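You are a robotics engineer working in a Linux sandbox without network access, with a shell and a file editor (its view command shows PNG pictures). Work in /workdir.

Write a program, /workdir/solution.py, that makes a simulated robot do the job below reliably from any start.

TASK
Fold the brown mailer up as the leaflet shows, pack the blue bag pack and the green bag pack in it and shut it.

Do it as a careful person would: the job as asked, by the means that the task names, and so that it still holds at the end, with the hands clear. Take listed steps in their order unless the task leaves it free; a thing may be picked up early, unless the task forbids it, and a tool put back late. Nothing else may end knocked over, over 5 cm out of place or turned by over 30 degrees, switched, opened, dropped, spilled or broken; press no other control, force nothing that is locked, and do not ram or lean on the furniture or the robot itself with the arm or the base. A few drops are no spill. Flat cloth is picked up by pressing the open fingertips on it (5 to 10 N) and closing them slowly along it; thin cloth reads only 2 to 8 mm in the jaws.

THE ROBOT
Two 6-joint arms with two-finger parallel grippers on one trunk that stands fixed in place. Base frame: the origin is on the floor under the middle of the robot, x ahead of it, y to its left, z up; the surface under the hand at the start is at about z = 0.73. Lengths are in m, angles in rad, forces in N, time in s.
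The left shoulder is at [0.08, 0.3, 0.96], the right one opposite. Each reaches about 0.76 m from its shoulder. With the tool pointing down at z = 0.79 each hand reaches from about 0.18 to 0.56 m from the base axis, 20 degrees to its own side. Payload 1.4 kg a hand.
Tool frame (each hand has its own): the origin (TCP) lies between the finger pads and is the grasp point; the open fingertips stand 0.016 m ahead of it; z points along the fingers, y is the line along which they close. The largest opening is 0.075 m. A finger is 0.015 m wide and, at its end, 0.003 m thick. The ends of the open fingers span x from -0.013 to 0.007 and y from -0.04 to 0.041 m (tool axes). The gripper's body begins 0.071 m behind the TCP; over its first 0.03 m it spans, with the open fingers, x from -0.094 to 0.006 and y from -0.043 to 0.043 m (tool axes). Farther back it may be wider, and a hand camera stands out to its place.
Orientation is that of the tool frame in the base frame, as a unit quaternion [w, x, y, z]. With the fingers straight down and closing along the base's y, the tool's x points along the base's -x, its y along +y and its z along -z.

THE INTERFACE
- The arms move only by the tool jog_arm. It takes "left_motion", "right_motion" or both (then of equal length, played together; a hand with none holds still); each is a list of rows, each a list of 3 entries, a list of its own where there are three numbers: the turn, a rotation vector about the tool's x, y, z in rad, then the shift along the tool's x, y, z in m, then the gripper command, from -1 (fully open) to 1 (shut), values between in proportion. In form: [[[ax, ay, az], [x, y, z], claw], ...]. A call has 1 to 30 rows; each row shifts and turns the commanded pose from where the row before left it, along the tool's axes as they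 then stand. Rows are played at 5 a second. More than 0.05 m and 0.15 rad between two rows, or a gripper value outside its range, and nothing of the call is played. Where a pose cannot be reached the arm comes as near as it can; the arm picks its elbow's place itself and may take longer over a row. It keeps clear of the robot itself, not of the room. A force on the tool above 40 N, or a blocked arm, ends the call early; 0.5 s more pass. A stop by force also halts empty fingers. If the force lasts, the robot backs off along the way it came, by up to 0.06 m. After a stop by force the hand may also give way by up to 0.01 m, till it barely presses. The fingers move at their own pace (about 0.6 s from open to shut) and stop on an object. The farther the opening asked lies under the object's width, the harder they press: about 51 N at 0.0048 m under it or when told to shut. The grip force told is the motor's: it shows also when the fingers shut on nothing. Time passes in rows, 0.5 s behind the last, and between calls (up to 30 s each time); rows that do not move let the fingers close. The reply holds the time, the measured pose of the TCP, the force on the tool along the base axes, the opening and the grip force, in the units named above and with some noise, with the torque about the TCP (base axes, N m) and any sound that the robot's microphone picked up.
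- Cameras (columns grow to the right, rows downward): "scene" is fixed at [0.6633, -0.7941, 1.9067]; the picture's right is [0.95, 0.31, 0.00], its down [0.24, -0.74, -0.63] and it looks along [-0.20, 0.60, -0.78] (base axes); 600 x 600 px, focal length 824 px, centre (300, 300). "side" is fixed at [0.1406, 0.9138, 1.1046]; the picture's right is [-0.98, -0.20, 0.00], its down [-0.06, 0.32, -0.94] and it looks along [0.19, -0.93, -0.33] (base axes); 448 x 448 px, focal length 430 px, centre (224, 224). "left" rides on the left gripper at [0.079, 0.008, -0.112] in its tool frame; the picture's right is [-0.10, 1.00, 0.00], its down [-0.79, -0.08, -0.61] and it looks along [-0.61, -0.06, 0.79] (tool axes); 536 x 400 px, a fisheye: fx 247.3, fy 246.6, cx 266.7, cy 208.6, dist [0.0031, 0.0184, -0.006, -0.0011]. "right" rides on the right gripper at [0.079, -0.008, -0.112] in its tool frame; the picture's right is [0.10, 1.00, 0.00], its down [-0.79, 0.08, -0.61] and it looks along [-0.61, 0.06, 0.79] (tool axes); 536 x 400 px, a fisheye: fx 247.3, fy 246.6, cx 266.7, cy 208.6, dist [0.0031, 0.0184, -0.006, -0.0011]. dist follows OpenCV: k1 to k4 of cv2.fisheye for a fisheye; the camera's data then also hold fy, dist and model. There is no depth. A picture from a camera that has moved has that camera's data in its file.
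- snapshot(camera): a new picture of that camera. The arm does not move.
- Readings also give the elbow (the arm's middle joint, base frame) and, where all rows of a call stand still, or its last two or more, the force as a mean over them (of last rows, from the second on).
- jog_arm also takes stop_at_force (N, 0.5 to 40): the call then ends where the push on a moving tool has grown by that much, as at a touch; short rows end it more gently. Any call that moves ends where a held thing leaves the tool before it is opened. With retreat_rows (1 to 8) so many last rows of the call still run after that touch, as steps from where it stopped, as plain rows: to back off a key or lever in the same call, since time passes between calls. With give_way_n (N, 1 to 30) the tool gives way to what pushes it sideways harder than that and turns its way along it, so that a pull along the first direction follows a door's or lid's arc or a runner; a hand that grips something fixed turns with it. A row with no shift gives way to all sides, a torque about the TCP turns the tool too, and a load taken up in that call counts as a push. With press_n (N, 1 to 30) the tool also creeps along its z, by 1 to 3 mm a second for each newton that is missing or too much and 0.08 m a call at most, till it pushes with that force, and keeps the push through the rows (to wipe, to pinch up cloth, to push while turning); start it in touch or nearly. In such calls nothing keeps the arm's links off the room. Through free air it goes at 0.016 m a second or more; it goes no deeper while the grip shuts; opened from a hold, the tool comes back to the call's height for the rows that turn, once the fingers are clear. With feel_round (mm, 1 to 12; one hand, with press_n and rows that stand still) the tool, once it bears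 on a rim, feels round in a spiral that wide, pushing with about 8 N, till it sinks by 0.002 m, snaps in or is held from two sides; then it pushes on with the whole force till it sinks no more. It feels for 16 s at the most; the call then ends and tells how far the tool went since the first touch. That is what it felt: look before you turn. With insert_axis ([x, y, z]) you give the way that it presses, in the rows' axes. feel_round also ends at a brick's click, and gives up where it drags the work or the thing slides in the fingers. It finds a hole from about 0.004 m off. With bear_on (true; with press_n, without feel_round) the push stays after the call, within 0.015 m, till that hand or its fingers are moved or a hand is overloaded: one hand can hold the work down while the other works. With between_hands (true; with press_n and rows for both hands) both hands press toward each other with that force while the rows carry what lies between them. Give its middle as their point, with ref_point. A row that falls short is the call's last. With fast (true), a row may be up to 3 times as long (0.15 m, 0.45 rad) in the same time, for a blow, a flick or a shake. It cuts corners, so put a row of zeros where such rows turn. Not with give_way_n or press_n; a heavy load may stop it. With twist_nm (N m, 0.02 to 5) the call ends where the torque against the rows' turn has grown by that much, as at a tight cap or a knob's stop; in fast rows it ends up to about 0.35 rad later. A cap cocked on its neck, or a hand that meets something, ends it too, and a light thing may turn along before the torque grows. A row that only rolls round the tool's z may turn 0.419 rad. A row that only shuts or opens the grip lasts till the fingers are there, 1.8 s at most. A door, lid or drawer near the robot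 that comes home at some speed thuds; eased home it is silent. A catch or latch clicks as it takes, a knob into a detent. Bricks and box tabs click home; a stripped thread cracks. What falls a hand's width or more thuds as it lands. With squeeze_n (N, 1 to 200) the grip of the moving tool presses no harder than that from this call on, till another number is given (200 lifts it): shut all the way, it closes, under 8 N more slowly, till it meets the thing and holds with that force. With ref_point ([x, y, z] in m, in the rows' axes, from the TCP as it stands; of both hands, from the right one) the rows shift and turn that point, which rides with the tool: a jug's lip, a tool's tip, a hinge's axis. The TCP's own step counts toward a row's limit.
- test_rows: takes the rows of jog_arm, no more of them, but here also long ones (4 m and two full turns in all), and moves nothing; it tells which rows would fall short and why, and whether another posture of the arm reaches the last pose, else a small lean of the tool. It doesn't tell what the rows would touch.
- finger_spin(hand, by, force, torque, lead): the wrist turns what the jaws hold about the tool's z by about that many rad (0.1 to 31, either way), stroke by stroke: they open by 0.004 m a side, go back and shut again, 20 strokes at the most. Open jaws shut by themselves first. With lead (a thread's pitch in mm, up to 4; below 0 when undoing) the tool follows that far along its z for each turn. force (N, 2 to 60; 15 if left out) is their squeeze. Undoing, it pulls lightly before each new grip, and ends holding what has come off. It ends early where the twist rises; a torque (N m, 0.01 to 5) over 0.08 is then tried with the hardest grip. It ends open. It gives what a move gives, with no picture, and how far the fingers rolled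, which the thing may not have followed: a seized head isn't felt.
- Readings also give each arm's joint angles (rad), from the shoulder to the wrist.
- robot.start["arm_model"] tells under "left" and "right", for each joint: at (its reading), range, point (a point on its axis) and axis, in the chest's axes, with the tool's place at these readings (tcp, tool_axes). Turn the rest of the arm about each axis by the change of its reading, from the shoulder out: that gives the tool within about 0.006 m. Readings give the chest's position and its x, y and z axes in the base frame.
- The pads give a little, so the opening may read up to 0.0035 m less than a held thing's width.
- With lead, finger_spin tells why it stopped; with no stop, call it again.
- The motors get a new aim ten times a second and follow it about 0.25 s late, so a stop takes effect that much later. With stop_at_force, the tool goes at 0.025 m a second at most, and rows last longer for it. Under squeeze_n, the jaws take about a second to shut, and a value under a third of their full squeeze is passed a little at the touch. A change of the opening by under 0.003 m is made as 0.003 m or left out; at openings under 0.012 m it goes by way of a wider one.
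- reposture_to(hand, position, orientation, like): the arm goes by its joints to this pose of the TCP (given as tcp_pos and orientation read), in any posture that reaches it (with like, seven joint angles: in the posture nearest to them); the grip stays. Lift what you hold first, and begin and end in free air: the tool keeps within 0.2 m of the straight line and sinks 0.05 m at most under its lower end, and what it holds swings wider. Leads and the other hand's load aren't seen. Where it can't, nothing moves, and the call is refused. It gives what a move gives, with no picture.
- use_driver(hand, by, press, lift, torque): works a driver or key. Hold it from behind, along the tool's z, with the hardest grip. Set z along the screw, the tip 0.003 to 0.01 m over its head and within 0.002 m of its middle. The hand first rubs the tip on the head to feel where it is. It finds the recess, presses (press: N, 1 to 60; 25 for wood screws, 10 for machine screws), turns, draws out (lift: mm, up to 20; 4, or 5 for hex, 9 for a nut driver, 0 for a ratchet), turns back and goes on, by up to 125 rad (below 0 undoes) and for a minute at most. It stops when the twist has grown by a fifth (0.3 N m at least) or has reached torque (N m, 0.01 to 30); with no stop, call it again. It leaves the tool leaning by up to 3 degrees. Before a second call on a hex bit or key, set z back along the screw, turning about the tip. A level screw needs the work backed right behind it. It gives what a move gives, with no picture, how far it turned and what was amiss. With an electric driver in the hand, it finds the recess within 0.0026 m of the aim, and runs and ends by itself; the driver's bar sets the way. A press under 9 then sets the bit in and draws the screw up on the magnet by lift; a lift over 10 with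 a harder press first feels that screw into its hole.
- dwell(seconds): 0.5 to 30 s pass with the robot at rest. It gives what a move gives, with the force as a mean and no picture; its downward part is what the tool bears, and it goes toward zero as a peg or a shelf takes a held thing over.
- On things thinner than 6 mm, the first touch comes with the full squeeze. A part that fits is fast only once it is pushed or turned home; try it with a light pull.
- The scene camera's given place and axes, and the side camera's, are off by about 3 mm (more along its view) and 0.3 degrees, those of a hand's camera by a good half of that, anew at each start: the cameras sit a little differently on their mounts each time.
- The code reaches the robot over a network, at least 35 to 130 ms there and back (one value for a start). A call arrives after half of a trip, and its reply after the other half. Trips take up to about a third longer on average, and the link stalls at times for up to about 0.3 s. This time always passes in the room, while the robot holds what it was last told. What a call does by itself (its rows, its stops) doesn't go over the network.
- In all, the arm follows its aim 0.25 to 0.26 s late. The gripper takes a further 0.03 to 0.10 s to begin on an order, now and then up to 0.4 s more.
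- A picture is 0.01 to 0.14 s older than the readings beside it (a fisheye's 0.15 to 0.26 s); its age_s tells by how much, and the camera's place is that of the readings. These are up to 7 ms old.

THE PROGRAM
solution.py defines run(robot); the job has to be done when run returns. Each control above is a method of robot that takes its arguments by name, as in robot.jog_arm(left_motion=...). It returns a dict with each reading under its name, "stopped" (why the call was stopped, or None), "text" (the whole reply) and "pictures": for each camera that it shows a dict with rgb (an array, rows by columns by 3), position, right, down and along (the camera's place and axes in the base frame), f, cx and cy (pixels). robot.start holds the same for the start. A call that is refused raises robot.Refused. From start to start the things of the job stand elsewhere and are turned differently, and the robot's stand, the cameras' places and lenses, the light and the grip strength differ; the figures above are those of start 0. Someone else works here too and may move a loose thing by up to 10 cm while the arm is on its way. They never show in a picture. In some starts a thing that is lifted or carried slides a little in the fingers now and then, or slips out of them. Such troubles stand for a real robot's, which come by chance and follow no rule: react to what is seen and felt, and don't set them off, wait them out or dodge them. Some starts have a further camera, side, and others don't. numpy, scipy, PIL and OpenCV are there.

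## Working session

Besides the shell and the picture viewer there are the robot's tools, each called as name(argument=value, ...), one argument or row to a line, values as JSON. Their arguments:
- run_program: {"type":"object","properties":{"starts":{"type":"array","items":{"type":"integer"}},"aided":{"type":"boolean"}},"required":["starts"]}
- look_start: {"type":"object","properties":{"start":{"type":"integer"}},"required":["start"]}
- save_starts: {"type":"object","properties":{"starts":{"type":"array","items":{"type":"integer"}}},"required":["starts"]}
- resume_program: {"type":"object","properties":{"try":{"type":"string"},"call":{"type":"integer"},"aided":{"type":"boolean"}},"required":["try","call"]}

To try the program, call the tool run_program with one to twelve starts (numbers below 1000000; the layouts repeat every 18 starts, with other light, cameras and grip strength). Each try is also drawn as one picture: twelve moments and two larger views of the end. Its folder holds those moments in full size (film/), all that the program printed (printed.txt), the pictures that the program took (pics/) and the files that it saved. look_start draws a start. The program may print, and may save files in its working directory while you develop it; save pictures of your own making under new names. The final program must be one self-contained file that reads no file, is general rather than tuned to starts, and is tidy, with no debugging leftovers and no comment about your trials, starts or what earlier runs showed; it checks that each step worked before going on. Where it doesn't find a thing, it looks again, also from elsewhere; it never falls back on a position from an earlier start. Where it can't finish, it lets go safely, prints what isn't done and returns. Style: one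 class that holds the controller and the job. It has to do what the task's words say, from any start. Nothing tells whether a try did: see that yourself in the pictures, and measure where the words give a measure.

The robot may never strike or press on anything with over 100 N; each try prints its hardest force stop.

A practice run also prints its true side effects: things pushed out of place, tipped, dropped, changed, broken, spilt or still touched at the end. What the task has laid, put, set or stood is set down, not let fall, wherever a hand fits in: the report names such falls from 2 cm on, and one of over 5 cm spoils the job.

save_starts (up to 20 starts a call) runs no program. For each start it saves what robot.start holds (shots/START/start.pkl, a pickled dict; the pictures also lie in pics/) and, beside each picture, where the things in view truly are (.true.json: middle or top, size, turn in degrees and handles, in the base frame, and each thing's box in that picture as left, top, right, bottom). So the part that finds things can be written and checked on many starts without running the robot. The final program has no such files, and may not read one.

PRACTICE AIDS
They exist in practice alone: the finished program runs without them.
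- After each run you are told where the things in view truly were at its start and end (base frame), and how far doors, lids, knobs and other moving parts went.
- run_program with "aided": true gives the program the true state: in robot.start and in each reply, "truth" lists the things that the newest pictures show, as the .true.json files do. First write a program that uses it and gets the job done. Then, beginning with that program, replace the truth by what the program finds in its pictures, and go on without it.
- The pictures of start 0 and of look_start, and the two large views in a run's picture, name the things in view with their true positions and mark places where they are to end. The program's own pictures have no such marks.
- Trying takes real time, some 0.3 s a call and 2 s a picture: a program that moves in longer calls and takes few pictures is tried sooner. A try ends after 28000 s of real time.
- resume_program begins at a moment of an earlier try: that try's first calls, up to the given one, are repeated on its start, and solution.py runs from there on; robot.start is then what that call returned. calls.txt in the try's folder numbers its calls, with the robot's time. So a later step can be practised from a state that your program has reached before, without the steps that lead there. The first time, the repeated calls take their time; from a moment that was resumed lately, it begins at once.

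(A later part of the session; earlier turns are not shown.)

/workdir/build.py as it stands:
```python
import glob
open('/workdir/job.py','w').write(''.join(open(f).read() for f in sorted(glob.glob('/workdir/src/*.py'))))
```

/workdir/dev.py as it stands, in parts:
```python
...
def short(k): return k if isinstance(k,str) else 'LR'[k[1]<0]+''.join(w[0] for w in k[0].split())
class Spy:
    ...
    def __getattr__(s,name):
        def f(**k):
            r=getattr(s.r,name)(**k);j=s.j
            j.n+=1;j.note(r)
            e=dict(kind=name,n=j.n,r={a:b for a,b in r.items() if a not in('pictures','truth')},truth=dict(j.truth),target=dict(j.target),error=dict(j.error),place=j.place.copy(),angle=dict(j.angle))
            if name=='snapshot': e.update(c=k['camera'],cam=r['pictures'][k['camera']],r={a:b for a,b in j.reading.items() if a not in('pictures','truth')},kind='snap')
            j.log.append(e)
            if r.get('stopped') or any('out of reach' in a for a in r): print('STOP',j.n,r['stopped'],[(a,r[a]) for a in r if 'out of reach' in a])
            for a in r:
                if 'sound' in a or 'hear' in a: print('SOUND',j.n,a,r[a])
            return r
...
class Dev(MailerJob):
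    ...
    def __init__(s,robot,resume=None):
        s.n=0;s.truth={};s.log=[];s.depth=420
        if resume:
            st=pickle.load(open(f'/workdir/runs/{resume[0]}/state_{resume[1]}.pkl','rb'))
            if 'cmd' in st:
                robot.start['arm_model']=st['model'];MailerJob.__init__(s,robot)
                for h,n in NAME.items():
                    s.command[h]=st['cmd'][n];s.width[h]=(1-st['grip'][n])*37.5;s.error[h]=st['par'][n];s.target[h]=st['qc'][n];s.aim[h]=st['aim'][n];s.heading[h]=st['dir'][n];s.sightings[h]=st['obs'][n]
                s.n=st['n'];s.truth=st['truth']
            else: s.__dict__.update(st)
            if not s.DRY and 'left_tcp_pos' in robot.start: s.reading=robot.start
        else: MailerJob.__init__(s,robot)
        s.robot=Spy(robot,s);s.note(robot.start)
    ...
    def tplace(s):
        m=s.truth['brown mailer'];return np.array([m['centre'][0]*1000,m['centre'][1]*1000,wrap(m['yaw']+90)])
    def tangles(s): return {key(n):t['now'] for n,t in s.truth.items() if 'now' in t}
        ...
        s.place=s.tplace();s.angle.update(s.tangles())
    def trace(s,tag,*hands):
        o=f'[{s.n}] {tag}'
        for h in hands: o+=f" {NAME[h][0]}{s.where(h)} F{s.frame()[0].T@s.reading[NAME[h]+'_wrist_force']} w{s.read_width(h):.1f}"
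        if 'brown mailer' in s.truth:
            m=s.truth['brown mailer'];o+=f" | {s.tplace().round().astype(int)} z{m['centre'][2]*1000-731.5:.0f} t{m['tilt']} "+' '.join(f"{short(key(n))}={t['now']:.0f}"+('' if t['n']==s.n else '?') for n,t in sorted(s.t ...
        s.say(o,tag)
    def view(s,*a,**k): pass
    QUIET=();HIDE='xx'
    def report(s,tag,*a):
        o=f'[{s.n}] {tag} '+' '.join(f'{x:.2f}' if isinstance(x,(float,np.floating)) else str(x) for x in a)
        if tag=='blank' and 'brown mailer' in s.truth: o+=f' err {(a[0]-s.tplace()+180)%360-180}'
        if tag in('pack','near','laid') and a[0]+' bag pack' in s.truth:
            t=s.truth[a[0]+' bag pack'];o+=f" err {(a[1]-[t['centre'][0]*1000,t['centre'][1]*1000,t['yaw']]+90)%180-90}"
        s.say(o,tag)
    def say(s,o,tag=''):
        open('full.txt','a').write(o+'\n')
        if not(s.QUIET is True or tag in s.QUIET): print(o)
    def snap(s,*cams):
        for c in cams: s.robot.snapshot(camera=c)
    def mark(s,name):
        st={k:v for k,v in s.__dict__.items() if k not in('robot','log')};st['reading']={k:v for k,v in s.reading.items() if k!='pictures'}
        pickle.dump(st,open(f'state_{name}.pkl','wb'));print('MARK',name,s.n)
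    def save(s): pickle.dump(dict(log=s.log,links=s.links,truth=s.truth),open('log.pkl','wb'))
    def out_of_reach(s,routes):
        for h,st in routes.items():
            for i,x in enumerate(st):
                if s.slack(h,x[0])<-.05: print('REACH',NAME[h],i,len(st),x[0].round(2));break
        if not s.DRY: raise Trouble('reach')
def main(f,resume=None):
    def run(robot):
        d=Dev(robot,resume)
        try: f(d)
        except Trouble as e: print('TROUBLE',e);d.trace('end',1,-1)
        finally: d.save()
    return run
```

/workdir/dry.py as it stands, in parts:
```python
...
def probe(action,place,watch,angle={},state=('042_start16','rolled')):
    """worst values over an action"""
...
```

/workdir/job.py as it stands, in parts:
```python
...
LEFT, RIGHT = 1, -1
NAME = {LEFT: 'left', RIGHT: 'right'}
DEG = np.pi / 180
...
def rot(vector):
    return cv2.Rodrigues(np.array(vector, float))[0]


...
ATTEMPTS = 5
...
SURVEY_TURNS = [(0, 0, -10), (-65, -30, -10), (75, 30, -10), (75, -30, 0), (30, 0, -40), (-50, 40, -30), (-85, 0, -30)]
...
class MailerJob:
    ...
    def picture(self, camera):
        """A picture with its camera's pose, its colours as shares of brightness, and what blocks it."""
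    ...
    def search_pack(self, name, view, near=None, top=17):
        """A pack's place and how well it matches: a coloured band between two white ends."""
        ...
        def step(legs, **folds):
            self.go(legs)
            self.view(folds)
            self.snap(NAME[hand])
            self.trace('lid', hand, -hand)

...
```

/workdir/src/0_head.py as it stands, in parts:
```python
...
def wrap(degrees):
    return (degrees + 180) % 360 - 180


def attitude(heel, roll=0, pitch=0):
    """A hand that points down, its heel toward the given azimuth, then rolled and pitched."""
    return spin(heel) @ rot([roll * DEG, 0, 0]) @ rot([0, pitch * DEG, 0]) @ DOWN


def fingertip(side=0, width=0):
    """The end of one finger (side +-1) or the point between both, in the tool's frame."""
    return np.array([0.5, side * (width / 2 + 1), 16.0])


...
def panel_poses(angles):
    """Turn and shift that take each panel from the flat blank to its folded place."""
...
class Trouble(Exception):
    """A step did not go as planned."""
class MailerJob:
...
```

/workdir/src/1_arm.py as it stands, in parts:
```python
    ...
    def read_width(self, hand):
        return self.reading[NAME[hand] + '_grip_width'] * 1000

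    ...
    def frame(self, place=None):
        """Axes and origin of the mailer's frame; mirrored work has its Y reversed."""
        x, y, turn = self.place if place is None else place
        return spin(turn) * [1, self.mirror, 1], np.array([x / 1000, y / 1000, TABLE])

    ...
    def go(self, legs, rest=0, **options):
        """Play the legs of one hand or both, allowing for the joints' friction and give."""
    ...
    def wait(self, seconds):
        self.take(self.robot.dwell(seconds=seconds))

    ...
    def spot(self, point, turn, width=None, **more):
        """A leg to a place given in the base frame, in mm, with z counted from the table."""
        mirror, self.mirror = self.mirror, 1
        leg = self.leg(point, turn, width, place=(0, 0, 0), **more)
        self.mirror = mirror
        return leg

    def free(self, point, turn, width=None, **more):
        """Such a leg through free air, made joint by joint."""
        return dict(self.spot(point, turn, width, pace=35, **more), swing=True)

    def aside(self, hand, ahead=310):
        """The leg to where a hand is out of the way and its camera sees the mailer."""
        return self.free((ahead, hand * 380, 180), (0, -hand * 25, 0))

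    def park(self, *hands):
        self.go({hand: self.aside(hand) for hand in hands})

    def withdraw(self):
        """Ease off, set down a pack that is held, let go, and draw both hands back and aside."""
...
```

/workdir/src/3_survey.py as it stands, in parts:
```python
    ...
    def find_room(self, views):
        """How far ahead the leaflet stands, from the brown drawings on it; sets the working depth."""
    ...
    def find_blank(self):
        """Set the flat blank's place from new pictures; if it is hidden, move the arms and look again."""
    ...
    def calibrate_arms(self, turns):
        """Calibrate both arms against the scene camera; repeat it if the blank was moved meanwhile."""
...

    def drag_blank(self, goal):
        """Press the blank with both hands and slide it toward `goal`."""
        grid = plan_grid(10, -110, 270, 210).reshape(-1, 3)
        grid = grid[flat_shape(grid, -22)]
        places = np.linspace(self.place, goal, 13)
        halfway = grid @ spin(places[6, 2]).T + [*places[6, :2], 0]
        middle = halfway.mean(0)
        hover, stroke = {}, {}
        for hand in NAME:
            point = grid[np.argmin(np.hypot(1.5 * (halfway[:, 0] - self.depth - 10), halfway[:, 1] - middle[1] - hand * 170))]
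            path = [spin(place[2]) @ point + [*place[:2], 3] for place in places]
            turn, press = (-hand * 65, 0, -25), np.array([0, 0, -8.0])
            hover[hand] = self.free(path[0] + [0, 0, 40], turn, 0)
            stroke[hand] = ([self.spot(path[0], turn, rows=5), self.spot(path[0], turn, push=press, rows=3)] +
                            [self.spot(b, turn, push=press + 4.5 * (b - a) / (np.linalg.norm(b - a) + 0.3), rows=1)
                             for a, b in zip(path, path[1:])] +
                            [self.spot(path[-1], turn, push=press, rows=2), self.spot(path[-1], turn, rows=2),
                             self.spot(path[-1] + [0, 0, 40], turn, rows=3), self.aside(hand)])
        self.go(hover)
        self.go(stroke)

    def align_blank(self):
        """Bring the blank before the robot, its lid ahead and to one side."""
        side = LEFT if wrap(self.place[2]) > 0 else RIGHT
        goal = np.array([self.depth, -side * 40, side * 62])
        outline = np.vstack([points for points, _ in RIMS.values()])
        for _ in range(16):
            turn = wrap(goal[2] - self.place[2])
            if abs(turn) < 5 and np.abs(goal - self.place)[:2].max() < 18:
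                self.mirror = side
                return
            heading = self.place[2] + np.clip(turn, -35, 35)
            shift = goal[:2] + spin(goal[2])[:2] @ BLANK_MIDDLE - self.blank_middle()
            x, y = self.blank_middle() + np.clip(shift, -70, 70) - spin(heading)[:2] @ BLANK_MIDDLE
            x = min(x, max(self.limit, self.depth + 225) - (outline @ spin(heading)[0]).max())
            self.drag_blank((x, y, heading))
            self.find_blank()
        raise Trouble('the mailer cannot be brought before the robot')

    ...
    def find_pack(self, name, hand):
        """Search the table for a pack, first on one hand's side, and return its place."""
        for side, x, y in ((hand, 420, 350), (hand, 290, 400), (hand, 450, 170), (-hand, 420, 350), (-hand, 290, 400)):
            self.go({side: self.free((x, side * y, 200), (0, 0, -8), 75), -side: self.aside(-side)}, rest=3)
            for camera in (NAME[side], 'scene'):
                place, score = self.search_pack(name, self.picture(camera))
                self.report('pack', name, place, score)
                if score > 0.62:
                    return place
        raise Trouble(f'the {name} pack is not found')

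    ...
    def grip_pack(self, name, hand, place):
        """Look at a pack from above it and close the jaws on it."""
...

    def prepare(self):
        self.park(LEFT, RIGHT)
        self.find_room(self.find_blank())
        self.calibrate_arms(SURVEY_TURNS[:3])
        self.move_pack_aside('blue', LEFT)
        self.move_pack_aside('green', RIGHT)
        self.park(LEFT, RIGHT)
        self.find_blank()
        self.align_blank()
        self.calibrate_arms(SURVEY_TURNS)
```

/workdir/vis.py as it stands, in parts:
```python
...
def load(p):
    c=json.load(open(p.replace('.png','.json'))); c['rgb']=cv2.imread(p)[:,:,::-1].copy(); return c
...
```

```bash
cd /workdir; cat > src/5_walls.py <<'E'

    # -------------------------------------------------------- front and back walls

    def on_wall(self, crease, along, radius, slope, lean, width=0, press=0, moment=0, **more):
        """Jaws on a wall whose crease lies at X = crease and which rises at `slope` from -X.

        `press` keeps the crease on the table while `moment` bends the wall over the base."""
        point = (crease - radius * np.cos(slope * DEG), along, 1.5 + radius * np.sin(slope * DEG))
        through = (crease - np.sign(crease) * 1000 * moment / max(press, 1), np.clip(along, -90, 90), 0)
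        return self.leg(point, (-90, 90 - slope, -lean), width, push=(0, 0, -press), at=through, **more)

    def check_grip(self, hand, what):
        self.trace('grip ' + what, hand)
        if not 1 < self.read_width(hand) < 9:
            raise Trouble(f'the {what} is not in the jaws')

    def take_front_wall(self, hand, along):
        def jaws(radius, width, **more):
            return self.on_wall(-54, along + (radius - 32) * np.tan(30 * DEG), radius, self.angle['front'], 30, width, **more)

        self.go({hand: dict(jaws(110, 44), swing=True)})
        self.go({hand: [jaws(75, 44), jaws(45, 30, pace=10), jaws(32, 26, pace=7), jaws(32, 0, rows=4)]})
        self.check_grip(hand, 'front wall')
        self.holder, self.held_place = hand, self.place

    def slide(self, hand, grip, place, lift=0):
        """Slide the mailer to `place`; `grip` gives the holding hand's leg for a lift and a place."""
        change = np.subtract(place, self.held_place)
        count = int(max(np.hypot(*change[:2]) / 30, abs(change[2]) / 8)) + 1
        self.go({hand: [grip(lift, place=self.held_place + change * i / count) for i in range(count + 1)] +
                       [grip(0, place=place, rows=2)]})
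        self.place = self.held_place = np.array(place, float)

    def carry(self, along, slope, place, lift=4):
        """Slide the mailer to `place` by its front wall."""
        self.slide(self.holder, lambda up, **more: self.on_wall(-54, along, 32 + up, slope, 30, **more), place, lift)

    def start_front_wall(self):
        """One hand pinches the flat wall's edge up a little, the other slips under and folds it."""
        self.align_blank()
        lifter, folder = self.mirror, -self.mirror
        inset, tilt = ((-44, 3.5), (-46.5, 4.5), (-42, 4.5), (-45, 2.5), (-48, 5.5))[self.attempt]

        def lift(roll, width, push=(0, 0, 0), height=6, rows=3):
            return self.leg((inset, 45, height), (-90, roll, -12), width, fingertip(1, max(width, 70)), push, rows=rows)

        def wedge(x, height=4.5, **more):
            return self.leg((x, -66, height), (-90, 66, 0), 26, fingertip(-1, 24), **more)

        def fold(slope, lift=0, width=0, **more):
            return self.on_wall(-54, -66, 41 + lift, slope, 0, width, **more)

        self.go({lifter: dict(lift(tilt, 75, height=70, rows=None), swing=True), folder: dict(wedge(-150, 70), swing=True)})
        self.go({lifter: [lift(tilt, 75, height=20), lift(tilt, 75, rows=4)],
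                 folder: [wedge(-140, 22, rows=3), wedge(-135, 12, rows=3)]})
        self.go({lifter: lift(tilt, 75, (0, 0, -17), rows=4)})
        self.go({lifter: lift(tilt, 54, (2, 0, -17), rows=5)}, squeeze_n=7)
        self.go({lifter: lift(-6, 54, (2, 0, -17), rows=5)})
        self.trace('pinch', lifter)
        if self.read_width(lifter) < 55.5:
            raise Trouble('the edge of the front wall is not pinched')
        self.go({lifter: lift(-8, 54, (2, 0, -17), rows=1), folder: wedge(-125, rows=3)})
        self.go({folder: wedge(-93, push=(1, 0, 0), rows=4)})
        self.trace('wedge', folder)
        self.go({folder: self.leg((-92.5, -66, 15.5), (-90, 66, 0), 0, rows=4)}, rest=2)
        self.check_grip(folder, 'front wall')
        self.go({folder: fold(28, press=6, moment=0.35, rows=3)})
        self.go({lifter: [lift(-6, 75), lift(-15, 75, height=70, rows=None), self.aside(lifter)]}, squeeze_n=200)
        self.go({folder: [fold(slope, press=7, moment=0.35) for slope in (45, 60, 75, 90)]})
        self.wait(8)
        self.go({folder: [fold(70, press=4, moment=0.2), fold(50)]})
        self.held_place = self.place
        self.slide(folder, lambda up, **more: fold(50, up, **more), (self.depth, -self.mirror * 30, self.mirror * 90), 4)
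        self.go({folder: [fold(50, 0, 24, rows=3), fold(50, 59, 24)]})

    def turn_blank(self, y, turn):
        """Hold the front wall from the side away from the lid, and slide the mailer round."""
        if not self.holder:
            self.take_front_wall(-self.mirror, -25)
        self.carry(-25, self.angle['front'], (self.depth, self.mirror * y, self.mirror * turn))

    def start_back_wall(self):
        """One hand keeps the back wall flat while the other swings the base up by the front wall."""
        def swung(angle, pull=4.0):
            a, slope = angle * DEG, 50 + angle * 0.6
            hinge = np.array([54 - 108 * np.cos(a), -25, 1.5 + 108 * np.sin(a)])
            point = hinge + 32 * np.array([-np.cos(slope * DEG), 0, np.sin(slope * DEG)])
            return self.leg(point, (-90, 90 - slope, -30), 0, push=pull * np.array([np.sin(a), 0, np.cos(a)]), at=hinge)

        def press(back, force=0, **more):
            return self.leg((70 + 0.65 * back, -20, 4 + back), (-90, -33, 0), 0, push=(0, 0, -force), **more)

        self.turn_blank(-70, 103)
        holder, presser = self.holder, -self.holder
        self.go({presser: [dict(press(80), swing=True), press(15), press(0, rows=3), press(0, 18, rows=5)]})
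        self.go({holder: [swung(angle) for angle in range(10, 81, 10)]})
        self.wait(25)
        self.trace('swung', holder, presser)
        self.go({holder: [swung(angle, (angle - 40) / 10) for angle in range(70, 39, -10)]})
        self.go({presser: [press(0, rows=3), press(80), self.aside(presser)]})
        self.go({holder: [swung(angle, 0) for angle in range(30, -1, -10)]})
        self.check_grip(holder, 'front wall')

    def stand_front_wall(self):
        """Bend the front wall far over the base, so that it springs back to upright."""
        def fold(slope, press):
            return self.on_wall(-54, -25, 32, slope, 30, press=press, moment=press * 0.055)

        if not self.holder:
            self.turn_blank(-70, 103)
        self.go({self.holder: [fold(slope, 8) for slope in range(67, 148, 10)]})
        self.wait(25)
        self.go({self.holder: [fold(135, 6), fold(120, 4), fold(105, 2), fold(90, 0)]})
        self.check_grip(self.holder, 'front wall')
        self.angle['front'] = 87
        self.turn_blank(-100, 40)

    def stand_back_wall(self):
        """Do the same with the back wall, holding it by an ear."""
        folder = self.mirror

        def fold(angle, width=0, back=0, press=0, **more):
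            return self.on_wall(54, 120 + back * np.sin(50 * DEG), 34 + back * np.cos(50 * DEG), 180 - angle, 50,
                                width, press, press * 0.055, **more)

        if not self.holder:
            self.turn_blank(-100, 40)
            self.look()
        start = self.angle['back']
        self.go({folder: [dict(fold(start, 50, 110), swing=True), fold(start, 50, 50), fold(start, 40, pace=10),
                          fold(start, rows=5)]})
        self.check_grip(folder, 'back ear')
        self.go({-folder: [self.on_wall(-54, along, radius, 87, 30, 30, rows=4, place=self.held_place)
                           for along, radius in ((-25, 32), (10, 95))] + [self.aside(-folder)]})
        self.holder, self.held_place = None, self.place
        self.go({folder: [fold(angle, press=8) for angle in (55, 65, 75)]})
        self.slide(folder, lambda _, **more: fold(72, **more), (self.depth, -folder * 130, 0))
        self.go({folder: [fold(angle, press=8) for angle in range(87, 148, 10)]})
        self.wait(25)
        self.trace('over', folder)
        self.go({folder: [fold(133, press=6), fold(118, press=4), fold(103, press=2), fold(89)]})
        self.slide(folder, lambda _, **more: fold(89, **more), (self.depth, 0, 0))
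        self.go({folder: [fold(89, 30, rows=4), fold(89, 30, 70)]})
E
cat > src/6_sides.py <<'E'

    # --------------------------------------------------------- ears and side walls

    def front_grip(self, tip=0, press=14):
        """The holder's leg that keeps the front wall upright, the mailer tipped toward the holder's side."""
        mirror, self.mirror = self.mirror, self.holder
        turn, pivot = rot([-tip * DEG, 0, 0]), np.array([0, 93, 0])
        leg = self.leg(pivot + turn @ ((-54, 48, 33.5) - pivot), turn @ attitude(-90, 0, -30), 0,
                       push=(0, 0, -press), at=(-54, 93 if tip else 35, 0), rows=4, place=self.held_place)
        self.mirror = mirror
        return leg

    def take_box(self, hand):
        """Have a hand grip the upright front wall on its own side."""
        if self.holder != hand:
            if self.place[2] * hand < -20:
                self.turn_box(-hand, 0, 0)
            self.release_box()
            self.mirror = hand
            self.go({hand: dict(self.on_wall(-80, 130, 140, 88, 25, 44), swing=True)})
            self.take_front_wall(hand, 48)
        self.mirror = hand

    def release_box(self):
        hand, self.holder = self.holder, None
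        if hand:
            self.mirror, self.place = hand, self.held_place
            self.go({hand: [self.on_wall(-54, 48, 32, 88, 30, rows=3), self.on_wall(-54, 48, 32, 88, 30, 30, rows=4),
                            self.on_wall(-54, 70, 100, 88, 30, 30)]})
            if self.place[2] * hand > 30:
                self.go({hand: [self.free((275, hand * y, 170), (-hand * 90,)) for y in (-40, 120)]})
            else:
                self.go({hand: self.on_wall(-80, 130, 140, 88, 25, None)})
            self.look()

    def hold_box(self, hand):
        """Have a hand keep the mailer pressed on the table, square to the robot, for the other to work on."""
        if self.holder != hand:
            self.take_box(hand)
            self.carry(48, 90, (430, 0, 0), lift=2)
            self.go({hand: self.front_grip()})
            self.look()
        self.mirror = -hand

    def turn_box(self, hand, y, turn):
        """Turn the mailer so that its lid stands out of a wrist's way, and let go of it."""
        if self.holder or np.abs(self.place - (440, hand * y, hand * turn)).max() > 15:
            self.take_box(hand)
            self.carry(48, 90, (440, hand * y, hand * turn), lift=2)
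            self.release_box()

    def fold_ear(self, hand, end):
        """Sweep an ear (end -1 front, +1 back) far inward with the shut fingertips."""
        def sweep(angle, clear=4, radius=31, height=18, force=0, **more):
            a = angle * DEG
            along, outward = np.array([-end * np.sin(a), np.cos(a), 0]), np.array([end * np.cos(a), np.sin(a), 0])
            point = np.array([end * 55, 90, height]) + radius * along + clear * outward
            roll = np.interp(angle, (30, 130), (0, -30)) if end > 0 else 0
            return self.leg(point, (86, roll, 24), 0, push=-force * outward, **more)

        self.hold_box(-hand)
        self.go({hand: [dict(sweep(0, 26, 80, 90), swing=True), sweep(0, 26, 45, 30), sweep(0, 20)]})
        self.go({hand: [sweep(angle, force=1.2) for angle in np.linspace(10, 142 + 6 * end, 11)]}, rest=2)
        self.trace('ear', hand)
        self.wait(25)
        self.go({hand: [sweep(120), sweep(90), sweep(90, 50, height=40), sweep(90, 90, height=90)]})

    def nudge_back_wall(self, hand):
        """Push the back wall upright from behind, reaching in under the lid's wing."""
        def finger(x, out=0, **more):
            return self.leg((x, 74 + out, 36 + out / 2), (0, -62, -15), 0, **more)

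        self.go({hand: [dict(finger(70, 110), swing=True), finger(88, 40), finger(88), finger(57, pace=6)]}, rest=2)
        self.trace('nudged', hand)
        self.go({hand: [finger(75), finger(65, 110)]})
        self.angle['back'] = 85
        self.look()

    def roll_side(self, hand):
        """Lift a side flap by its edge, stand it up, roll it over the ears and seat it."""
        def finger(y, z, roll, pitch, width, force=(0, 0), **more):
            return self.leg((-10, y, z), (0, roll, pitch), width, fingertip(-1, width), push=(0, *force), **more)

        def lift(angle, force=1.0, **more):
            c, s = np.cos(angle * DEG), np.sin(angle * DEG)
            return finger(93 + 100 * c, 100 * s, np.interp(angle, (45, 90), (-45, -10)), np.interp(angle, (10, 60), (0, -36)),
                          np.interp(angle, (60, 90), (0, 20)), (-force * s, force * c), **more)

        def over(angle, radius=40, **more):
            c, s = np.cos(angle * DEG), np.sin(angle * DEG)
            y = 89 - radius * s + 2 * c
            width = np.clip(np.interp(angle, (90, 135), (108, 97)) - y, 12, 62)
            return finger(y, 60 + radius * c + 2 * s, np.interp(angle, (90, 160), (-10, 0)), -36, width,
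                          (-2.5 * c, -2.5 * s), **more)

        self.hold_box(-hand)
        if self.angle['back'] < 84:
            self.nudge_back_wall(hand)
        self.go({-hand: [self.front_grip(0, 2), self.front_grip(9, 2)],
                 hand: [dict(finger(260, 70, -45, 0, 0), swing=True), finger(245, 12, -45, 0, 0)]})
        self.go({hand: lift(6, 0, pace=10)})
        self.go({-hand: self.front_grip(), hand: lift(14, rows=4)})
        self.snap(NAME[hand])
        self.trace('under', hand)
        self.go({hand: [lift(angle) for angle in (25, 35, 45, 55, 67, 80, 92)] + [over(20)]})
        self.snap(NAME[hand])
        self.trace('up', hand)
        for angles in ((35, 50, 65, 80), (95, 110, 125), (140, 155, 170)):
            self.go({hand: [over(angle, pace=10) for angle in angles]})
        self.snap(NAME[hand])
        self.trace('over', hand)
        self.seat_side(hand)

    def seat_side(self, hand):
        """Squeeze the rolled side flat low down, then stroke it downward till its two tabs click."""
        def jaws(height, width, press=0, **more):
            return self.leg((-10, 96, height), (0, 0, -36), width, fingertip(1, max(width, 10)), (0, 0, -press), **more)

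        self.sounds.clear()
        for _ in range(3):
            self.go({hand: [jaws(28, 38, rows=4), jaws(16, 38, rows=6), jaws(18, 0, rows=7)]}, squeeze_n=200)
            self.trace('squeezed', hand)
            self.go({hand: [jaws(18, 0, rows=2), jaws(10, 0, 16, rows=8), jaws(10, 0, 16, rows=2), jaws(14, 0, rows=4)]},
                    squeeze_n=8)
            self.snap(NAME[hand])
            self.trace('stroked', hand)
            if ' '.join(self.sounds).count('click') >= 2:
                break
        self.go({hand: [jaws(16, 28, rows=4), self.leg((-50, 91, 90), (0, 0, -36), 28)]}, squeeze_n=200)
E
cat > src/7_lid.py <<'E'

    # ------------------------------------------------------------- packing and lid

    def stow_pack(self, name, level):
        """Lay a pack lengthwise in the middle of the mailer, on `level` packs that are in it already."""
        hand = LEFT if self.packs[name][1] > 0 else RIGHT
        top = 20 + 17 * level

        def inside(x, y, z, width=None, pitch=-20, **more):
            return self.leg((x, y, z), (-90, 0, pitch), width, **more)

        def locate():
            self.go({hand: inside(-10, 0, 90, 61)}, rest=4)
            place, score = self.search_pack(name, self.picture(NAME[hand]), self.place + [0, 0, 90], top)
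            self.report('inside', name, place, score)
            offset = self.frame()[0].T @ [*(place - self.place)[:2], top]
            return offset if score > 0.55 and (np.abs(offset[:2]) < (35, 45)).all() else None

        self.turn_box(hand, 40, 50)
        self.mirror, offset = hand, None
        if self.attempt:
            self.go({hand: dict(inside(-15, 200, 130), swing=True)})
            offset = locate()
            self.go({hand: inside(-15, 200, 130)})
        if offset is None:
            point, turn = self.grip_pack(name, hand, self.find_pack(name, hand) if self.attempt else self.packs[name])
            self.go({hand: [self.spot(point + [0, 0, 20], turn), inside(150, 230, 40), inside(-8, 210, 80), inside(-8, 0, 80)]})
            self.trace('above', hand)
            if self.read_width(hand) < 45:
                raise Trouble(f'the {name} pack has slipped from the jaws')
            self.go({hand: [inside(-2, 0, 45, pace=10), inside(-1, 0, top - 11, pace=8)]}, rest=2)
            self.go({hand: [inside(-1, 0, top - 11, 61, rows=4), inside(-2, 0, 50, pace=8)]}, squeeze_n=200)
        for _ in range(4):
            offset = locate()
            if offset is None:
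                break
            if abs(offset[1]) < 7:
                self.go({hand: inside(-15, 200, 130)})
                self.look()
                return
            x, y = np.clip(offset[:2], (-15, -20), (15, 20))
            self.go({hand: [inside(x, y, 70, 0), inside(x, y, top, pace=8), inside(x, y, top, push=(0, 0, -3), rows=3),
                            inside(x, y - offset[1], top, push=(0, -1.5 * np.sign(offset[1]), -3), pace=4),
                            inside(x, y - offset[1], top, rows=3), inside(x, y - offset[1], 70, pace=10)]})
        raise Trouble(f'the {name} pack is not seen in the middle of the mailer')

    def panel_point(self, name, point, **folds):
        R, t = panel_poses({**self.angle, **folds})[name]
        return R @ point + t

    def fold_wing(self, hand):
        """Sweep a wing forward with one finger, then squeeze it toward the lid with the other behind."""
        def finger(y, ahead, width, force=(0, 0), **more):
            point = self.panel_point('lid', (165, y, ahead))
            return self.leg(point, (88, 0, 50), width, fingertip(1, width), push=(*force, 0), **more)

        def sweep(angle, force=0, clear=3, radius=40, **more):
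            c, s = np.cos(angle * DEG), np.sin(angle * DEG)
            ahead = radius * s - clear * c
            width = np.clip(ahead + np.interp(angle, (100, 135), (25, 6)), 14, 70) if angle > 90 else 65
            return finger(82 + radius * c + clear * s, ahead, width, (-force * c, -force * s), **more)

        self.hold_box(-hand)
        self.go({hand: [dict(finger(190, -25, 65), swing=True), finger(122, -25, 65)]})
        self.go({hand: [sweep(angle, np.interp(angle, (0, 30, 120, 150), (0, 2.5, 2.5, 0)), pace=12) for angle in range(0, 166, 15)] +
                       [finger(45, 5, 0, rows=4)]}, rest=2)
        self.snap(NAME[hand])
        self.trace('flat', hand)
        self.wait(20)
        self.go({hand: [sweep(angle, rows=3) for angle in (160, 150, 135, 120, 105, 90)] +
                       [finger(125, 40, 65, pace=10), finger(170, 40, 65)]})

    def face_lid(self):
        """Stand the mailer with its front toward the right hand."""
        self.turn_box(LEFT, -50, 100)
        self.mirror = LEFT

    def crease_tuck(self):
        """Grip the tuck flap from above and bend it forward, leaning on the lid to keep the mailer down."""
        def jaws(fold, radius=32, width=0, press=0, lid=0, **more):
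            point = self.panel_point('tuck', (217.4 + radius, 10 + radius * np.tan(28 * DEG), 0), lid=lid, tuck=fold)
            turn = (-90, fold + lid + self.angle['back'] - 90, -28)
            return self.leg(point, turn, width, push=(0, 0, -press), at=(20, 15, 0), **more)

        self.face_lid()
        lid, tuck = self.angle['lid'], self.angle['tuck']
        self.go({RIGHT: [dict(jaws(tuck, 100, 50, lid=lid), swing=True), jaws(tuck, 65, 50, lid=lid),
                         jaws(tuck, 32, 36, lid=lid, pace=8), jaws(tuck, lid=lid, rows=5)]})
        self.check_grip(RIGHT, 'tuck flap')
        self.go({RIGHT: [jaws(fold, press=8, lid=-fold / 10) for fold in range(5, 96, 10) if fold > tuck]})
        self.snap('scene')
        self.trace('tuck bent', RIGHT)
        self.wait(12)
        self.go({RIGHT: [jaws(80, press=4, lid=-5), jaws(65, press=2), jaws(52), jaws(52, width=30, rows=4), jaws(52, 85, 30)]})

    def tuck_lid(self):
        """Bring the lid down by its tuck flap and push the flap inside, against the other hand."""
        def finger(lid, tuck, force=(0, 0), roll=20, height=0, **more):
            point = self.panel_point('tuck', (217.4 + 36, 0, -2.5), lid=lid, tuck=tuck) + [0, 0, height]
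            return self.leg(point, (-90, roll, -35), 50, fingertip(-1, 50), push=(force[0], 0, -force[1]), **more)

        def stop(gap, force=0, height=42, **more):
            return self.leg((58 + gap, 0, height), (-90, -66, -10), 0, push=(-force, 0, 0), **more)

        self.mirror = LEFT
        level, most = ((46, 6.5), (42, 7.5), (50, 6), (44, 8.5), (39, 7))[self.attempt]
        lid, tuck = self.angle['lid'], self.angle['tuck']
        self.go({RIGHT: [dict(finger(lid, tuck, roll=lid / 3, height=35), swing=True), finger(lid, tuck, roll=lid / 3, pace=8)]})
        self.go({RIGHT: [finger(a, tuck + np.clip((a - lid) / 2, 0, 15), (0, 1.5), roll=a / 3, pace=10)
                         for a in np.linspace(lid, level, 7)[1:]]})
        self.go({LEFT: [dict(stop(60, height=120), swing=True), stop(20), stop(0, pace=6)]})
        self.snap('right')
        self.trace('lowered', RIGHT, LEFT)
        for bend, force in ((80, (2.5, 1.5)), (92, (4, 1.5)), (104, (most - 1.5, 1.5)), (114, (most, 1))):
            self.go({RIGHT: finger(level, bend, force, rows=3), LEFT: stop(0, force[0] - 2, rows=3)})
        self.snap('right')
        self.trace('pushed', RIGHT, LEFT)
        for lid in (55, 62, 69):
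            self.go({RIGHT: finger(lid, 114, (most, 2.5), rows=3)})
        self.snap('right')
        self.trace('down', RIGHT, LEFT)
        self.go({RIGHT: [finger(69, 108, (0, 1), rows=4), finger(69, 90, height=15, rows=3), finger(69, 90, height=75)],
                 LEFT: [stop(0, rows=3), stop(20, rows=3), stop(60, height=120)]})

    def press_lid(self):
        """Press the lid home and keep it there till its crease has set."""
        def press(lid, force, height=0, **more):
            point = self.panel_point('lid', (195, 0, -2.5), lid=lid) + [0, 0, height]
            return self.leg(point, (-90, 10, -30), 0, push=(0, 0, -force), **more)

        lid = self.angle['lid']
        self.go({RIGHT: [dict(press(lid, 0, 50), swing=True), press(lid, 0, pace=8), press(max(lid, 80), 4, pace=6),
                         press(92, 8 + 2 * self.attempt, pace=6)]})
        self.wait(20)
        self.trace('pressed', RIGHT)
        self.go({RIGHT: [press(90, 0, rows=4), press(90, 0, 60)]})
E
cat > src/9_tail.py <<'E'

    # --------------------------------------------------------------------- the job

    def persist(self, step, *arguments):
        """Do a step; where it goes wrong, let go, look again and repeat it."""
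        for self.attempt in range(ATTEMPTS):
            try:
                return step(*arguments)
            except Trouble as trouble:
                print(f'Setback: {trouble}.')
                self.withdraw()
                if self.attempt == ATTEMPTS - 1:
                    raise
                if self.depth:
                    self.look()

    def fold(self, expected, least, step, *arguments):
        """Repeat a step till the first of the panels that it folds is seen at `least` degrees or more."""
        name = next(iter(expected))
        for self.attempt in range(ATTEMPTS):
            try:
                step(*arguments)
                self.angle.update(expected)
            except Trouble as trouble:
                print(f'Setback: {trouble}.')
                self.withdraw()
            self.look(*expected)
            if self.angle[name] >= least:
                self.mark(step.__name__ + ''.join(map(str, arguments)))
                return
        raise Trouble(f'the panel {name} does not stay folded')

    def lay_out(self):
        self.persist(self.survey)
        self.persist(self.move_pack_aside, 'blue', LEFT)
        self.persist(self.move_pack_aside, 'green', RIGHT)
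        self.persist(self.align_blank)
        self.persist(self.calibrate_arms, SURVEY_TURNS)
        self.mark('ready')

    def raise_walls(self):
        self.fold({'front': 48}, 25, self.start_front_wall)
        self.fold({'back': 40}, 25, self.start_back_wall)
        self.loose = ('back',)
        self.fold({'front': 87}, 72, self.stand_front_wall)
        self.loose = ('front', 'back')
        self.fold({'back': 82}, 68, self.stand_back_wall)

    def fold_ears(self):
        for hand in (LEFT, RIGHT):
            self.fold({('front ear', hand): 88}, 50, self.fold_ear, hand, -1)
            self.fold({('back ear', hand): 88}, 50, self.fold_ear, hand, 1)

    def roll_sides(self):
        for hand in (RIGHT, LEFT):
            self.fold({('outer', hand): 90, ('top', hand): 80, ('inner', hand): 99}, 80, self.roll_side, hand)
        self.angle.update(front=90, back=89)
        self.loose = ('lid',)

    def pack(self):
        self.persist(self.stow_pack, 'blue', 0)
        self.mark('blue')
        self.persist(self.stow_pack, 'green', 1)
        self.mark('green')

    def fold_flaps(self):
        for hand in (LEFT, RIGHT):
            self.fold({('wing', hand): 103}, 88, self.fold_wing, hand)
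        self.fold({'tuck': 54}, 35, self.crease_tuck)

    def shut(self):
        self.fold({'lid': 74, 'tuck': 100}, 64, self.tuck_lid)
        self.fold({'lid': 91, 'tuck': 89}, 85, self.press_lid)

    def work(self):
        stages = [('lay the work out', self.lay_out), ('raise the front and back walls', self.raise_walls),
                  ('fold the ears in', self.fold_ears), ('roll the side walls over', self.roll_sides),
                  ('put the packs in', self.pack), ('fold the wings and the tuck flap', self.fold_flaps),
                  ('shut the lid', self.shut)]
        for index, (_, stage) in enumerate(stages):
            try:
                stage()
            except Trouble as trouble:
                self.withdraw()
                print(f'Stopped, because {trouble}. Not done: ' + '; '.join(text for text, _ in stages[index:]) + '.')
                return
        print('The mailer is folded, packed and shut.')


def run(robot):
    MailerJob(robot).work()
E
python - <<'E'
def sub(f,a,b,n=1):
    s=open(f).read();assert s.count(a)==n,(f,a,s.count(a));open(f,'w').write(s.replace(a,b))
V='src/3_survey.py'
s=open(V).read();s=s[:s.index("\n    def prepare(self):")];open(V,'w').write(s)
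sub(V,"    def drag_blank(self, goal):","""    def survey(self):
        self.park(LEFT, RIGHT)
        self.find_room(self.find_blank())
        self.calibrate_arms(SURVEY_TURNS[:3])

    def drag_blank(self, goal):""")
sub(V,"""        side = LEFT if wrap(self.place[2]) > 0 else RIGHT
""","""        self.park(LEFT, RIGHT)
        self.find_blank()
        side = LEFT if wrap(self.place[2]) > 0 else RIGHT
""")
sub(V,"self.free((x, side * y, 200), (0, 0, -8), 75)","self.free((x, side * y, 200 + self.angle['back'] / 2), (0, 0, -8), 75)")
sub('src/1_arm.py',"self.go({hand: self.aside(hand) for hand in hands})","self.go({hand: self.aside(hand) for hand in hands}, rest=2)")
E
cat > solution.py <<'E'
import sys; sys.path.insert(0,'/workdir')
from dev import *
def f(d):
    d.QUIET=True
    d.work()
run=main(f)
E
python - <<'E'
def sub(f,a,b,n=1):
    s=open(f).read();assert s.count(a)==n,(f,a,s.count(a));open(f,'w').write(s.replace(a,b))
sub('dev.py',"""        o=f'[{s.n}] {tag} '+' '.join(f'{x:.2f}' if isinstance(x,(float,np.floating)) else str(x) for x in a)
""","""        if tag=='look':
            pl,an,sh,c,un=a;o=f'[{s.n}] look {pl} {sh:.2f} {c} '
            T=s.tangles() if 'brown mailer' in s.truth else None
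            if T is not None: o+=f"err {(pl-s.tplace()+180)%360-180} t{s.truth['brown mailer']['tilt']} "
            o+=' '.join(f'{short(k)}={v:.0f}'+(f"({T.get(k,0):.0f})" if T is not None else '') for k,v in an.items() if k in un+s.loose or T is not None and abs(T.get(k,0)-v)>10)
            return s.say(o,tag)
        o=f'[{s.n}] {tag} '+' '.join(f'{x:.2f}' if isinstance(x,(float,np.floating)) else str(x) for x in a)
""")
sub('dev.py',"if tag in('pack','near','laid')","if tag in('pack','near','laid','inside')")
sub('dev.py',"pickle.dump(st,open(f'state_{name}.pkl','wb'));print('MARK',name,s.n)","pickle.dump(st,open(f'state_{name}.pkl','wb'));s.say(f\"MARK {name} {s.n} t={s.reading.get('time_s')}\",'mark')")
sub('dev.py',"print('STOP',j.n,r['stopped'],[(a,r[a]) for a in r if 'out of reach' in a])","j.say(f\"STOP {j.n} {r['stopped']} {[(a,r[a]) for a in r if 'out of reach' in a]}\")")
sub('dev.py',"print('SOUND',j.n,a,r[a])","j.say(f'SOUND {j.n} {r[a]}')")
sub('dev.py',"print('REACH',NAME[h],i,len(st),x[0].round(2));break","(print if s.DRY else s.say)(f'REACH {s.n} {NAME[h]} {i} {len(st)} {np.array2string(x[0],precision=2)}');break")
sub('dev.py',"s.log=[];s.depth=420","s.log=[]")
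sub('dev.py',"    QUIET=();HIDE='xx'","""    def withdraw(s):
        import sys
        s.say(f'[{s.n}] WITHDRAW {sys.exc_info()[1]}');MailerJob.withdraw(s)
    QUIET=();HIDE='xx'""")
E
cat > dry2.py <<'E'
"""dry run of the whole chain from a 'ready' state"""
from dry import *
run=sys.argv[1]
d=Dev(Rb,(run,'ready'));d.held_place=d.place;d.loose=();d.attempt=0;d.holder=None
def look(*a):
    hands=[h for h in NAME if h!=d.holder];d.go({h:d.aside(h) for h in hands},rest=3)
d.look=look;d.align_blank=lambda:None;d.check_grip=lambda *a:None
d.read_width=lambda h:60;d.picture=lambda c:None
d.search_pack=lambda n,v,near,top=17:(near,1.);d.report=lambda *a:None
def g(n,h,p): d.go({h:d.free((*p[:2],5),(0,0,-20),0)});return np.r_[p[:2],0],(0,0,-20)
d.grip_pack=g
def mark(n):
    print('---',n,d.n,d.place)
    d.watch={'stand_back_wall':['l','tf','llW','rlW'],'green':['tf'],'fold_wing-1':['tf','l','llW','rlW'],'crease_tuck':None}.get(n,getattr(d,'watch',None))
d.mark=mark
s0=Dev.slide
def slide(s,*a,**k):
    w,s.watch=getattr(s,'watch',None),None;s0(s,*a,**k);s.watch=w
Dev.slide=slide
for f in(d.raise_walls,d.fold_ears,d.roll_sides,d.pack,d.fold_flaps,d.shut): f()
E
python build.py; time python dry2.py 040_start16 2>&1 | tail -70
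```

```text
  call 88 (14): lim 0.47 l 4 1; hands 18 1; slab 102 13; body 18 12; tips 0 13; far -545;
  call 89 (4): lim 0.6 l 4 1; hands 28 1; slab 86 4; body 77 1; tips 0 1; far -492;
  call 90 (5): lim 0.6 l 4 1; hands 31 1; slab 91 1; body 77 1; tips 0 1; far -488;
  call 94 (6): lim 0.54 r 5 1; hands 37 1; slab 164 2; body 9 4; tips 16 3; far -560;
  call 96 (22): lim 0.26 l 4 22; hands 20 3; slab 110 1; body 82 1; tips 5 1; far -561;
--- start_front_wall 102 [465. -30.  90.]
  call 106 (31): lim 0.3 l 4 1; hands 80 1; slab 146 31; body 47 26; tips 1 27; far -589;
  call 111 (19): lim 0.26 l 4 19; hands 80 1; slab 139 19; body 47 1; tips 1 1; far -589;
--- start_back_wall 113 [465. -70. 103.]
--- stand_front_wall 118 [ 465. -100.   40.]
  call 122 (27): lim -0.02 l 3 25; hands 80 1; slab 166 1; body 35 2; tips 28 1; far -674;
--- stand_back_wall 129 [465.   0.   0.]
--- fold_ear1-1 140 [430.   0.   0.]
  call 141 (26): lim 0.27 l 4 1; hands 80 1; slab 157 1; body 52 26; tips 16 26; far -617; card 7 l l 26;
  call 142 (20): lim 0.28 l 6 18; hands 28 18; slab 148 17; body 26 17; tips 14 11; far -601; card 7 llW l 6;
--- fold_ear11 145 [430.   0.   0.]
--- fold_ear-1-1 159 [430.   0.   0.]
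  call 160 (27): lim 0.26 r 4 1; hands 80 1; slab 157 1; body 52 27; tips 16 27; far -616; card 6 l r 27;
  call 161 (20): lim 0.31 r 6 17; hands 28 18; slab 155 17; body 27 17; tips 16 1; far -600; card 4 rlW r 7;
--- fold_ear-11 164 [430.   0.   0.]
  call 165 (31): lim 0.31 r 4 1; hands 80 1; slab 147 3; body 34 23; tips 35 23; far -611; card -1 rlW r 23;
  call 167 (8): lim 0.48 r 5 8; hands 80 1; slab 199 8; body 34 1; tips 35 1; far -595; card -1 rlW r 1;
  call 174 (5): lim 0.87 r 3 1; hands 24 1; slab 74 1; body 79 5; tips 31 5; far -470; card 25 rlW r 3;
  call 176 (17): lim 0.93 r 3 16; hands 20 5; slab 81 9; body 60 10; tips 13 10; far -470; card 23 rlW r 1;
  call 178 (17): lim 0.93 r 3 16; hands 20 5; slab 81 9; body 60 10; tips 13 10; far -470; card 23 rlW r 1;
  call 180 (17): lim 0.93 r 3 16; hands 20 5; slab 81 9; body 60 10; tips 13 10; far -470; card 23 rlW r 1;
--- roll_side-1 183 [430.   0.   0.]
  call 200 (17): lim 0.9 l 3 17; hands 24 4; slab 77 10; body 60 10; tips 12 10; far -469; card 24 l l 7;
  call 202 (17): lim 0.9 l 3 17; hands 24 4; slab 77 10; body 60 10; tips 12 10; far -469; card 24 l l 1;
  call 204 (17): lim 0.9 l 3 17; hands 24 4; slab 77 10; body 60 10; tips 12 10; far -469; card 24 l l 1;
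--- roll_side1 207 [430.   0.   0.]
  call 222 (10): lim 1.08 l 4 10; hands 80 1; slab 163 4; body 81 1; tips 6 1; far -529; card -1 l l 1;
  call 223 (7): lim 0.96 l 4 3; hands 80 1; slab 172 1; body 136 1; tips 61 1; far -526; card 2 l l 1;
  call 224 (11): lim 0.68 l 3 11; hands 80 1; slab 77 11; body 166 1; tips 91 1; far -509; card 8 l l 1;
--- blue 225 [440.  40.  50.]
  call 226 (17): lim 0.3 l 4 1; hands 80 1; slab 90 17; body 210 17; tips 138 15; far -450; card 8 tf l 13;
  call 244 (8): lim 1.06 r 4 8; hands 80 1; slab 167 3; body 98 1; tips 24 1; far -527; card 2 l r 1;
  call 245 (7): lim 0.93 r 4 3; hands 80 1; slab 172 1; body 136 1; tips 61 1; far -524; card 7 l r 1;
--- green 247 [440. -40. -50.]
  call 248 (17): lim 0.29 r 4 1; hands 80 1; slab 90 17; body 210 17; tips 138 16; far -449; card 8 tf r 12;
--- fold_wing1 258 [430.   0.   0.]
--- fold_wing-1 272 [430.   0.   0.]
  call 278 (32): lim 0.25 r 4 1; hands 80 1; slab 157 1; body 206 26; tips 172 1; far -432; card -1 tf r 28;
  call 280 (27): lim 0.18 r 4 27; hands 80 1; slab 87 24; body 131 27; tips 149 27; far -484; card -1 tf r 1;
  call 282 (22): lim 0.25 r 4 1; hands 80 1; slab 94 1; body 136 1; tips 153 1; far -486; card 9 tf r 15;
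--- crease_tuck 283 [440. -50. 100.]
  call 293 (3): lim 0.93 r 3 3; hands 24 3; slab 107 3; body 111 3; tips 61 3; far -506;
--- tuck_lid 295 [440. -50. 100.]
--- press_lid 299 [440. -50. 100.]
real	0m54.156s
user	0m53.093s
sys	0m1.083s
```

```bash
cd /workdir; cat > ed.py <<'E'
def sub(f,a,b,n=1):
    f=f if '/' in f or '.' in f else __import__('glob').glob(f'src/{f}*')[0]
    s=open(f).read();assert s.count(a)==n,(f,a,s.count(a));open(f,'w').write(s.replace(a,b))
E
python - <<'E'
from ed import sub
sub('5',"(self.depth, -folder * 130, 0))","(min(self.depth, 430), -folder * 130, 0))")
sub('5',"fold(89, **more), (self.depth, 0, 0))","fold(89, **more), (430, 0, 0))")
sub('7',"""        top = 20 + 17 * level

        def inside(x, y, z, width=None, pitch=-20, **more):
            return self.leg((x, y, z), (-90, 0, pitch), width, **more)
""","""        top, turn = 20 + 17 * level, (0, 0, -30)

        def inside(x, y, z, width=None, **more):
            return self.leg((x, y, z), (-90, 0, turn[2]), width, **more)
""")
sub('7',"inside(-15, 200, 130)","inside(-40, 200, 130)",3)
E
cat > t2.py <<'E'
from dry import *
for pitch in(-20,-30,-40):
  for roll in (0,6):
    for x,y,psi in((440,40,50),(440,40,62),(420,40,50)):
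        def stow(d):
            d.mirror=1;I=lambda x,y,z,w=None:d.leg((x,y,z),(-90,roll,pitch),w)
            w,d.watch=d.watch,None;d.go({1:d.free((410,470,25),(0,0,pitch),55)});d.watch=w;W.clear()
            d.go({1:[I(150,230,40),I(-8,210,80),I(-8,0,80),I(-1,0,9),I(-1,0,9,61),I(-10,0,90),I(-40,200,130),d.aside(1)]})
        print(pitch,roll,x,y,psi,probe(stow,(x,y,psi),['l','tf','llW','rlW']))
E
python t2.py; grep -h -A3 "gripped" runs/047_start16/full.txt | cut -c1-150 | head; python - <<'E'
import pickle
from dev import *
D=pickle.load(open('runs/047_start16/log.pkl','rb'))
for e in D['log']:
    if 228<e['n']<268 and e['kind']=='snap': print(e['n'],e['c'],[(k[:5],np.round(t['centre'],3),t['yaw']) for k,t in e['truth'].items() if 'bag' in k or k=='brown mailer'])
E
```

```text
-20 0 440 40 50 lim 0.26 l 4 58; slab 39 17; far -528; card 0 l l 34;
-20 0 440 40 62 lim 0.26 l 4 61; slab 15 13; far -528; card 0 l l 36;
-20 0 420 40 50 lim 0.26 l 4 59; slab 31 17; far -508; card 0 l l 35;
-20 6 440 40 50 lim 0.26 l 4 58; slab 37 17; far -522; card 7 l l 34;
-20 6 440 40 62 lim 0.26 l 4 61; slab 13 12; far -524; card 7 l l 36;
-20 6 420 40 50 lim 0.26 l 4 59; slab 29 16; far -502; card 7 l l 35;
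-30 0 440 40 50 lim 0.26 l 4 58; slab 14 17; far -516; card 0 l l 34;
-30 0 440 40 62 lim 0.24 l 3 14; slab 0 12; far -515; card 0 l l 36;
-30 0 420 40 50 lim 0.26 l 4 59; slab 6 16; far -496; card 0 l l 35;
-30 6 440 40 50 lim 0.26 l 4 58; slab 12 17; far -509; card 6 l l 34;
-30 6 440 40 62 lim 0.22 l 3 12; slab 0 11; far -510; card 6 l l 36;
-30 6 420 40 50 lim 0.25 l 3 16; slab 5 16; far -489; card 6 l l 35;
-40 0 440 40 50 lim 0.17 l 3 16; slab 0 16; far -503; card 0 l l 34;
-40 0 440 40 62 lim 0.07 l 3 14; slab 0 10; far -499; card 0 l l 37;
-40 0 420 40 50 lim 0.11 l 3 17; slab 0 15; far -483; card 0 l l 35;
-40 6 440 40 50 lim 0.14 l 3 16; slab 0 16; far -495; card 5 l l 34;
-40 6 440 40 62 lim 0.04 l 3 13; slab 0 10; far -494; card 5 l l 37;
-40 6 420 40 50 lim 0.08 l 3 16; slab 0 15; far -475; card 5 l l 35;
[230] gripped l[322.  301.9   2.2] F[-2.7  1.4  3. ] w54.2 | [441  38  50] z-0 t0 back=90 front=90? Lbe=90 Lfe=90 Li=98 Lo=90 Lt=81 Rbe=90? Rfe=90 Ri=
[233] above l[-4.8 -0.5 76.9] F[ 0.4  5.9 -0.5] w54.2 | [441  38  50] z-0 t0 back=90 front=90 Lbe=90 Lfe=90 Li=98 Lo=90 Lt=81 Rbe=90? Rfe=90? Ri=99 Ro
[234] inside l[0.9 5.8 7.1] F[-0.3 -0.5  3.7] w54.2 | [441  38  50] z-0 t0 back=90 front=90 Lbe=90 Lfe=90 Li=98 Lo=90 Lt=81 Rbe=90? Rfe=90 Ri=99 Ro=90
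[237] stowed l[-8.  -1.  91.6] F[ 0.3  1.2 -1.8] w61.2 | [442  40  49] z-0 t0 back=89 front=90 Lbe=90 Lfe=90 Li=98 Lo=90 Lt=81 Rbe=90? Rfe=90? Ri=99 R
--
[259] gripped r[320.8 294.7   5. ] F[0.9 0.8 1.4] w54.6 | [438 -31 -47] z-0 t0 back=90 front=90 Lbe=90? Lfe=90 Li=98? Lo=90? Lt=81? Rbe=90 Rfe=90 Ri=9
[262] above r[-13.1   2.7  77.5] F[-0.7  6.5 -0.5] w54.5 | [438 -31 -47] z-0 t0 back=90 front=90 Lbe=90? Lfe=90 Li=98 Lo=90? Lt=81 Rbe=90? Rfe=90 Ri=9
[263] inside r[-1.1  4.2 23.7] F[ 0.1 -0.7  2.9] w54.5 | [438 -31 -47] z-0 t0 back=90 front=90 Lbe=90 Lfe=90 Li=98 Lo=90 Lt=81 Rbe=90? Rfe=90 Ri=99 Ro
[266] stowed r[-13.3   1.4  93.8] F[ 0.2 -1.4 -2.5] w61.5 | [439 -32 -47] z-0 t0 back=89 front=90 Lbe=90? Lfe=90 Li=98 Lo=90? Lt=81 Rbe=90? Rfe=90 Ri=
233 left [('brown', array([0.4, 0. , 0.7]), -40.0), ('blue ', array([0.4, 0. , 0.8]), 140.0), ('green', array([ 0.4, -0.5,  0.7]), 179.0)]
236 left [('brown', array([0.4, 0. , 0.7]), -41.0), ('blue ', array([0.4, 0. , 0.7]), 139.0), ('green', array([ 0.4, -0.5,  0.7]), 179.0)]
237 scene [('brown', array([0.4, 0. , 0.7]), -41.0), ('blue ', array([0.4, 0. , 0.7]), 139.0), ('green', array([ 0.4, -0.5,  0.7]), 179.0)]
239 scene [('brown', array([0.4, 0. , 0.7]), -41.0), ('blue ', array([0.4, 0. , 0.7]), 139.0), ('green', array([ 0.4, -0.5,  0.7]), 179.0)]
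247 scene [('brown', array([ 0.4, -0. ,  0.7]), -90.0), ('blue ', array([ 0.4, -0. ,  0.7]), 90.0), ('green', array([ 0.4, -0.5,  0.7]), 179.0)]
255 scene [('brown', array([ 0.4, -0. ,  0.7]), -137.0), ('blue ', array([ 0.4, -0. ,  0.7]), 41.0), ('green', array([ 0.4, -0.5,  0.7]), 179.0)]
257 right [('brown', array([ 0.4, -0. ,  0.7]), -137.0), ('blue ', array([ 0.4, -0. ,  0.7]), 41.0), ('green', array([ 0.4, -0.5,  0.7]), 179.0)]
262 right [('brown', array([ 0.4, -0. ,  0.7]), -137.0), ('blue ', array([ 0.4, -0. ,  0.7]), 41.0), ('green', array([ 0.4, -0. ,  0.8]), -138.0)]
265 right [('brown', array([ 0.4, -0. ,  0.7]), -137.0), ('blue ', array([ 0.4, -0. ,  0.7]), 41.0), ('green', array([ 0.4, -0. ,  0.8]), -137.0)]
266 scene [('brown', array([ 0.4, -0. ,  0.7]), -137.0), ('blue ', array([ 0.4, -0. ,  0.7]), 41.0), ('green', array([ 0.4, -0. ,  0.8]), -137.0)]
```

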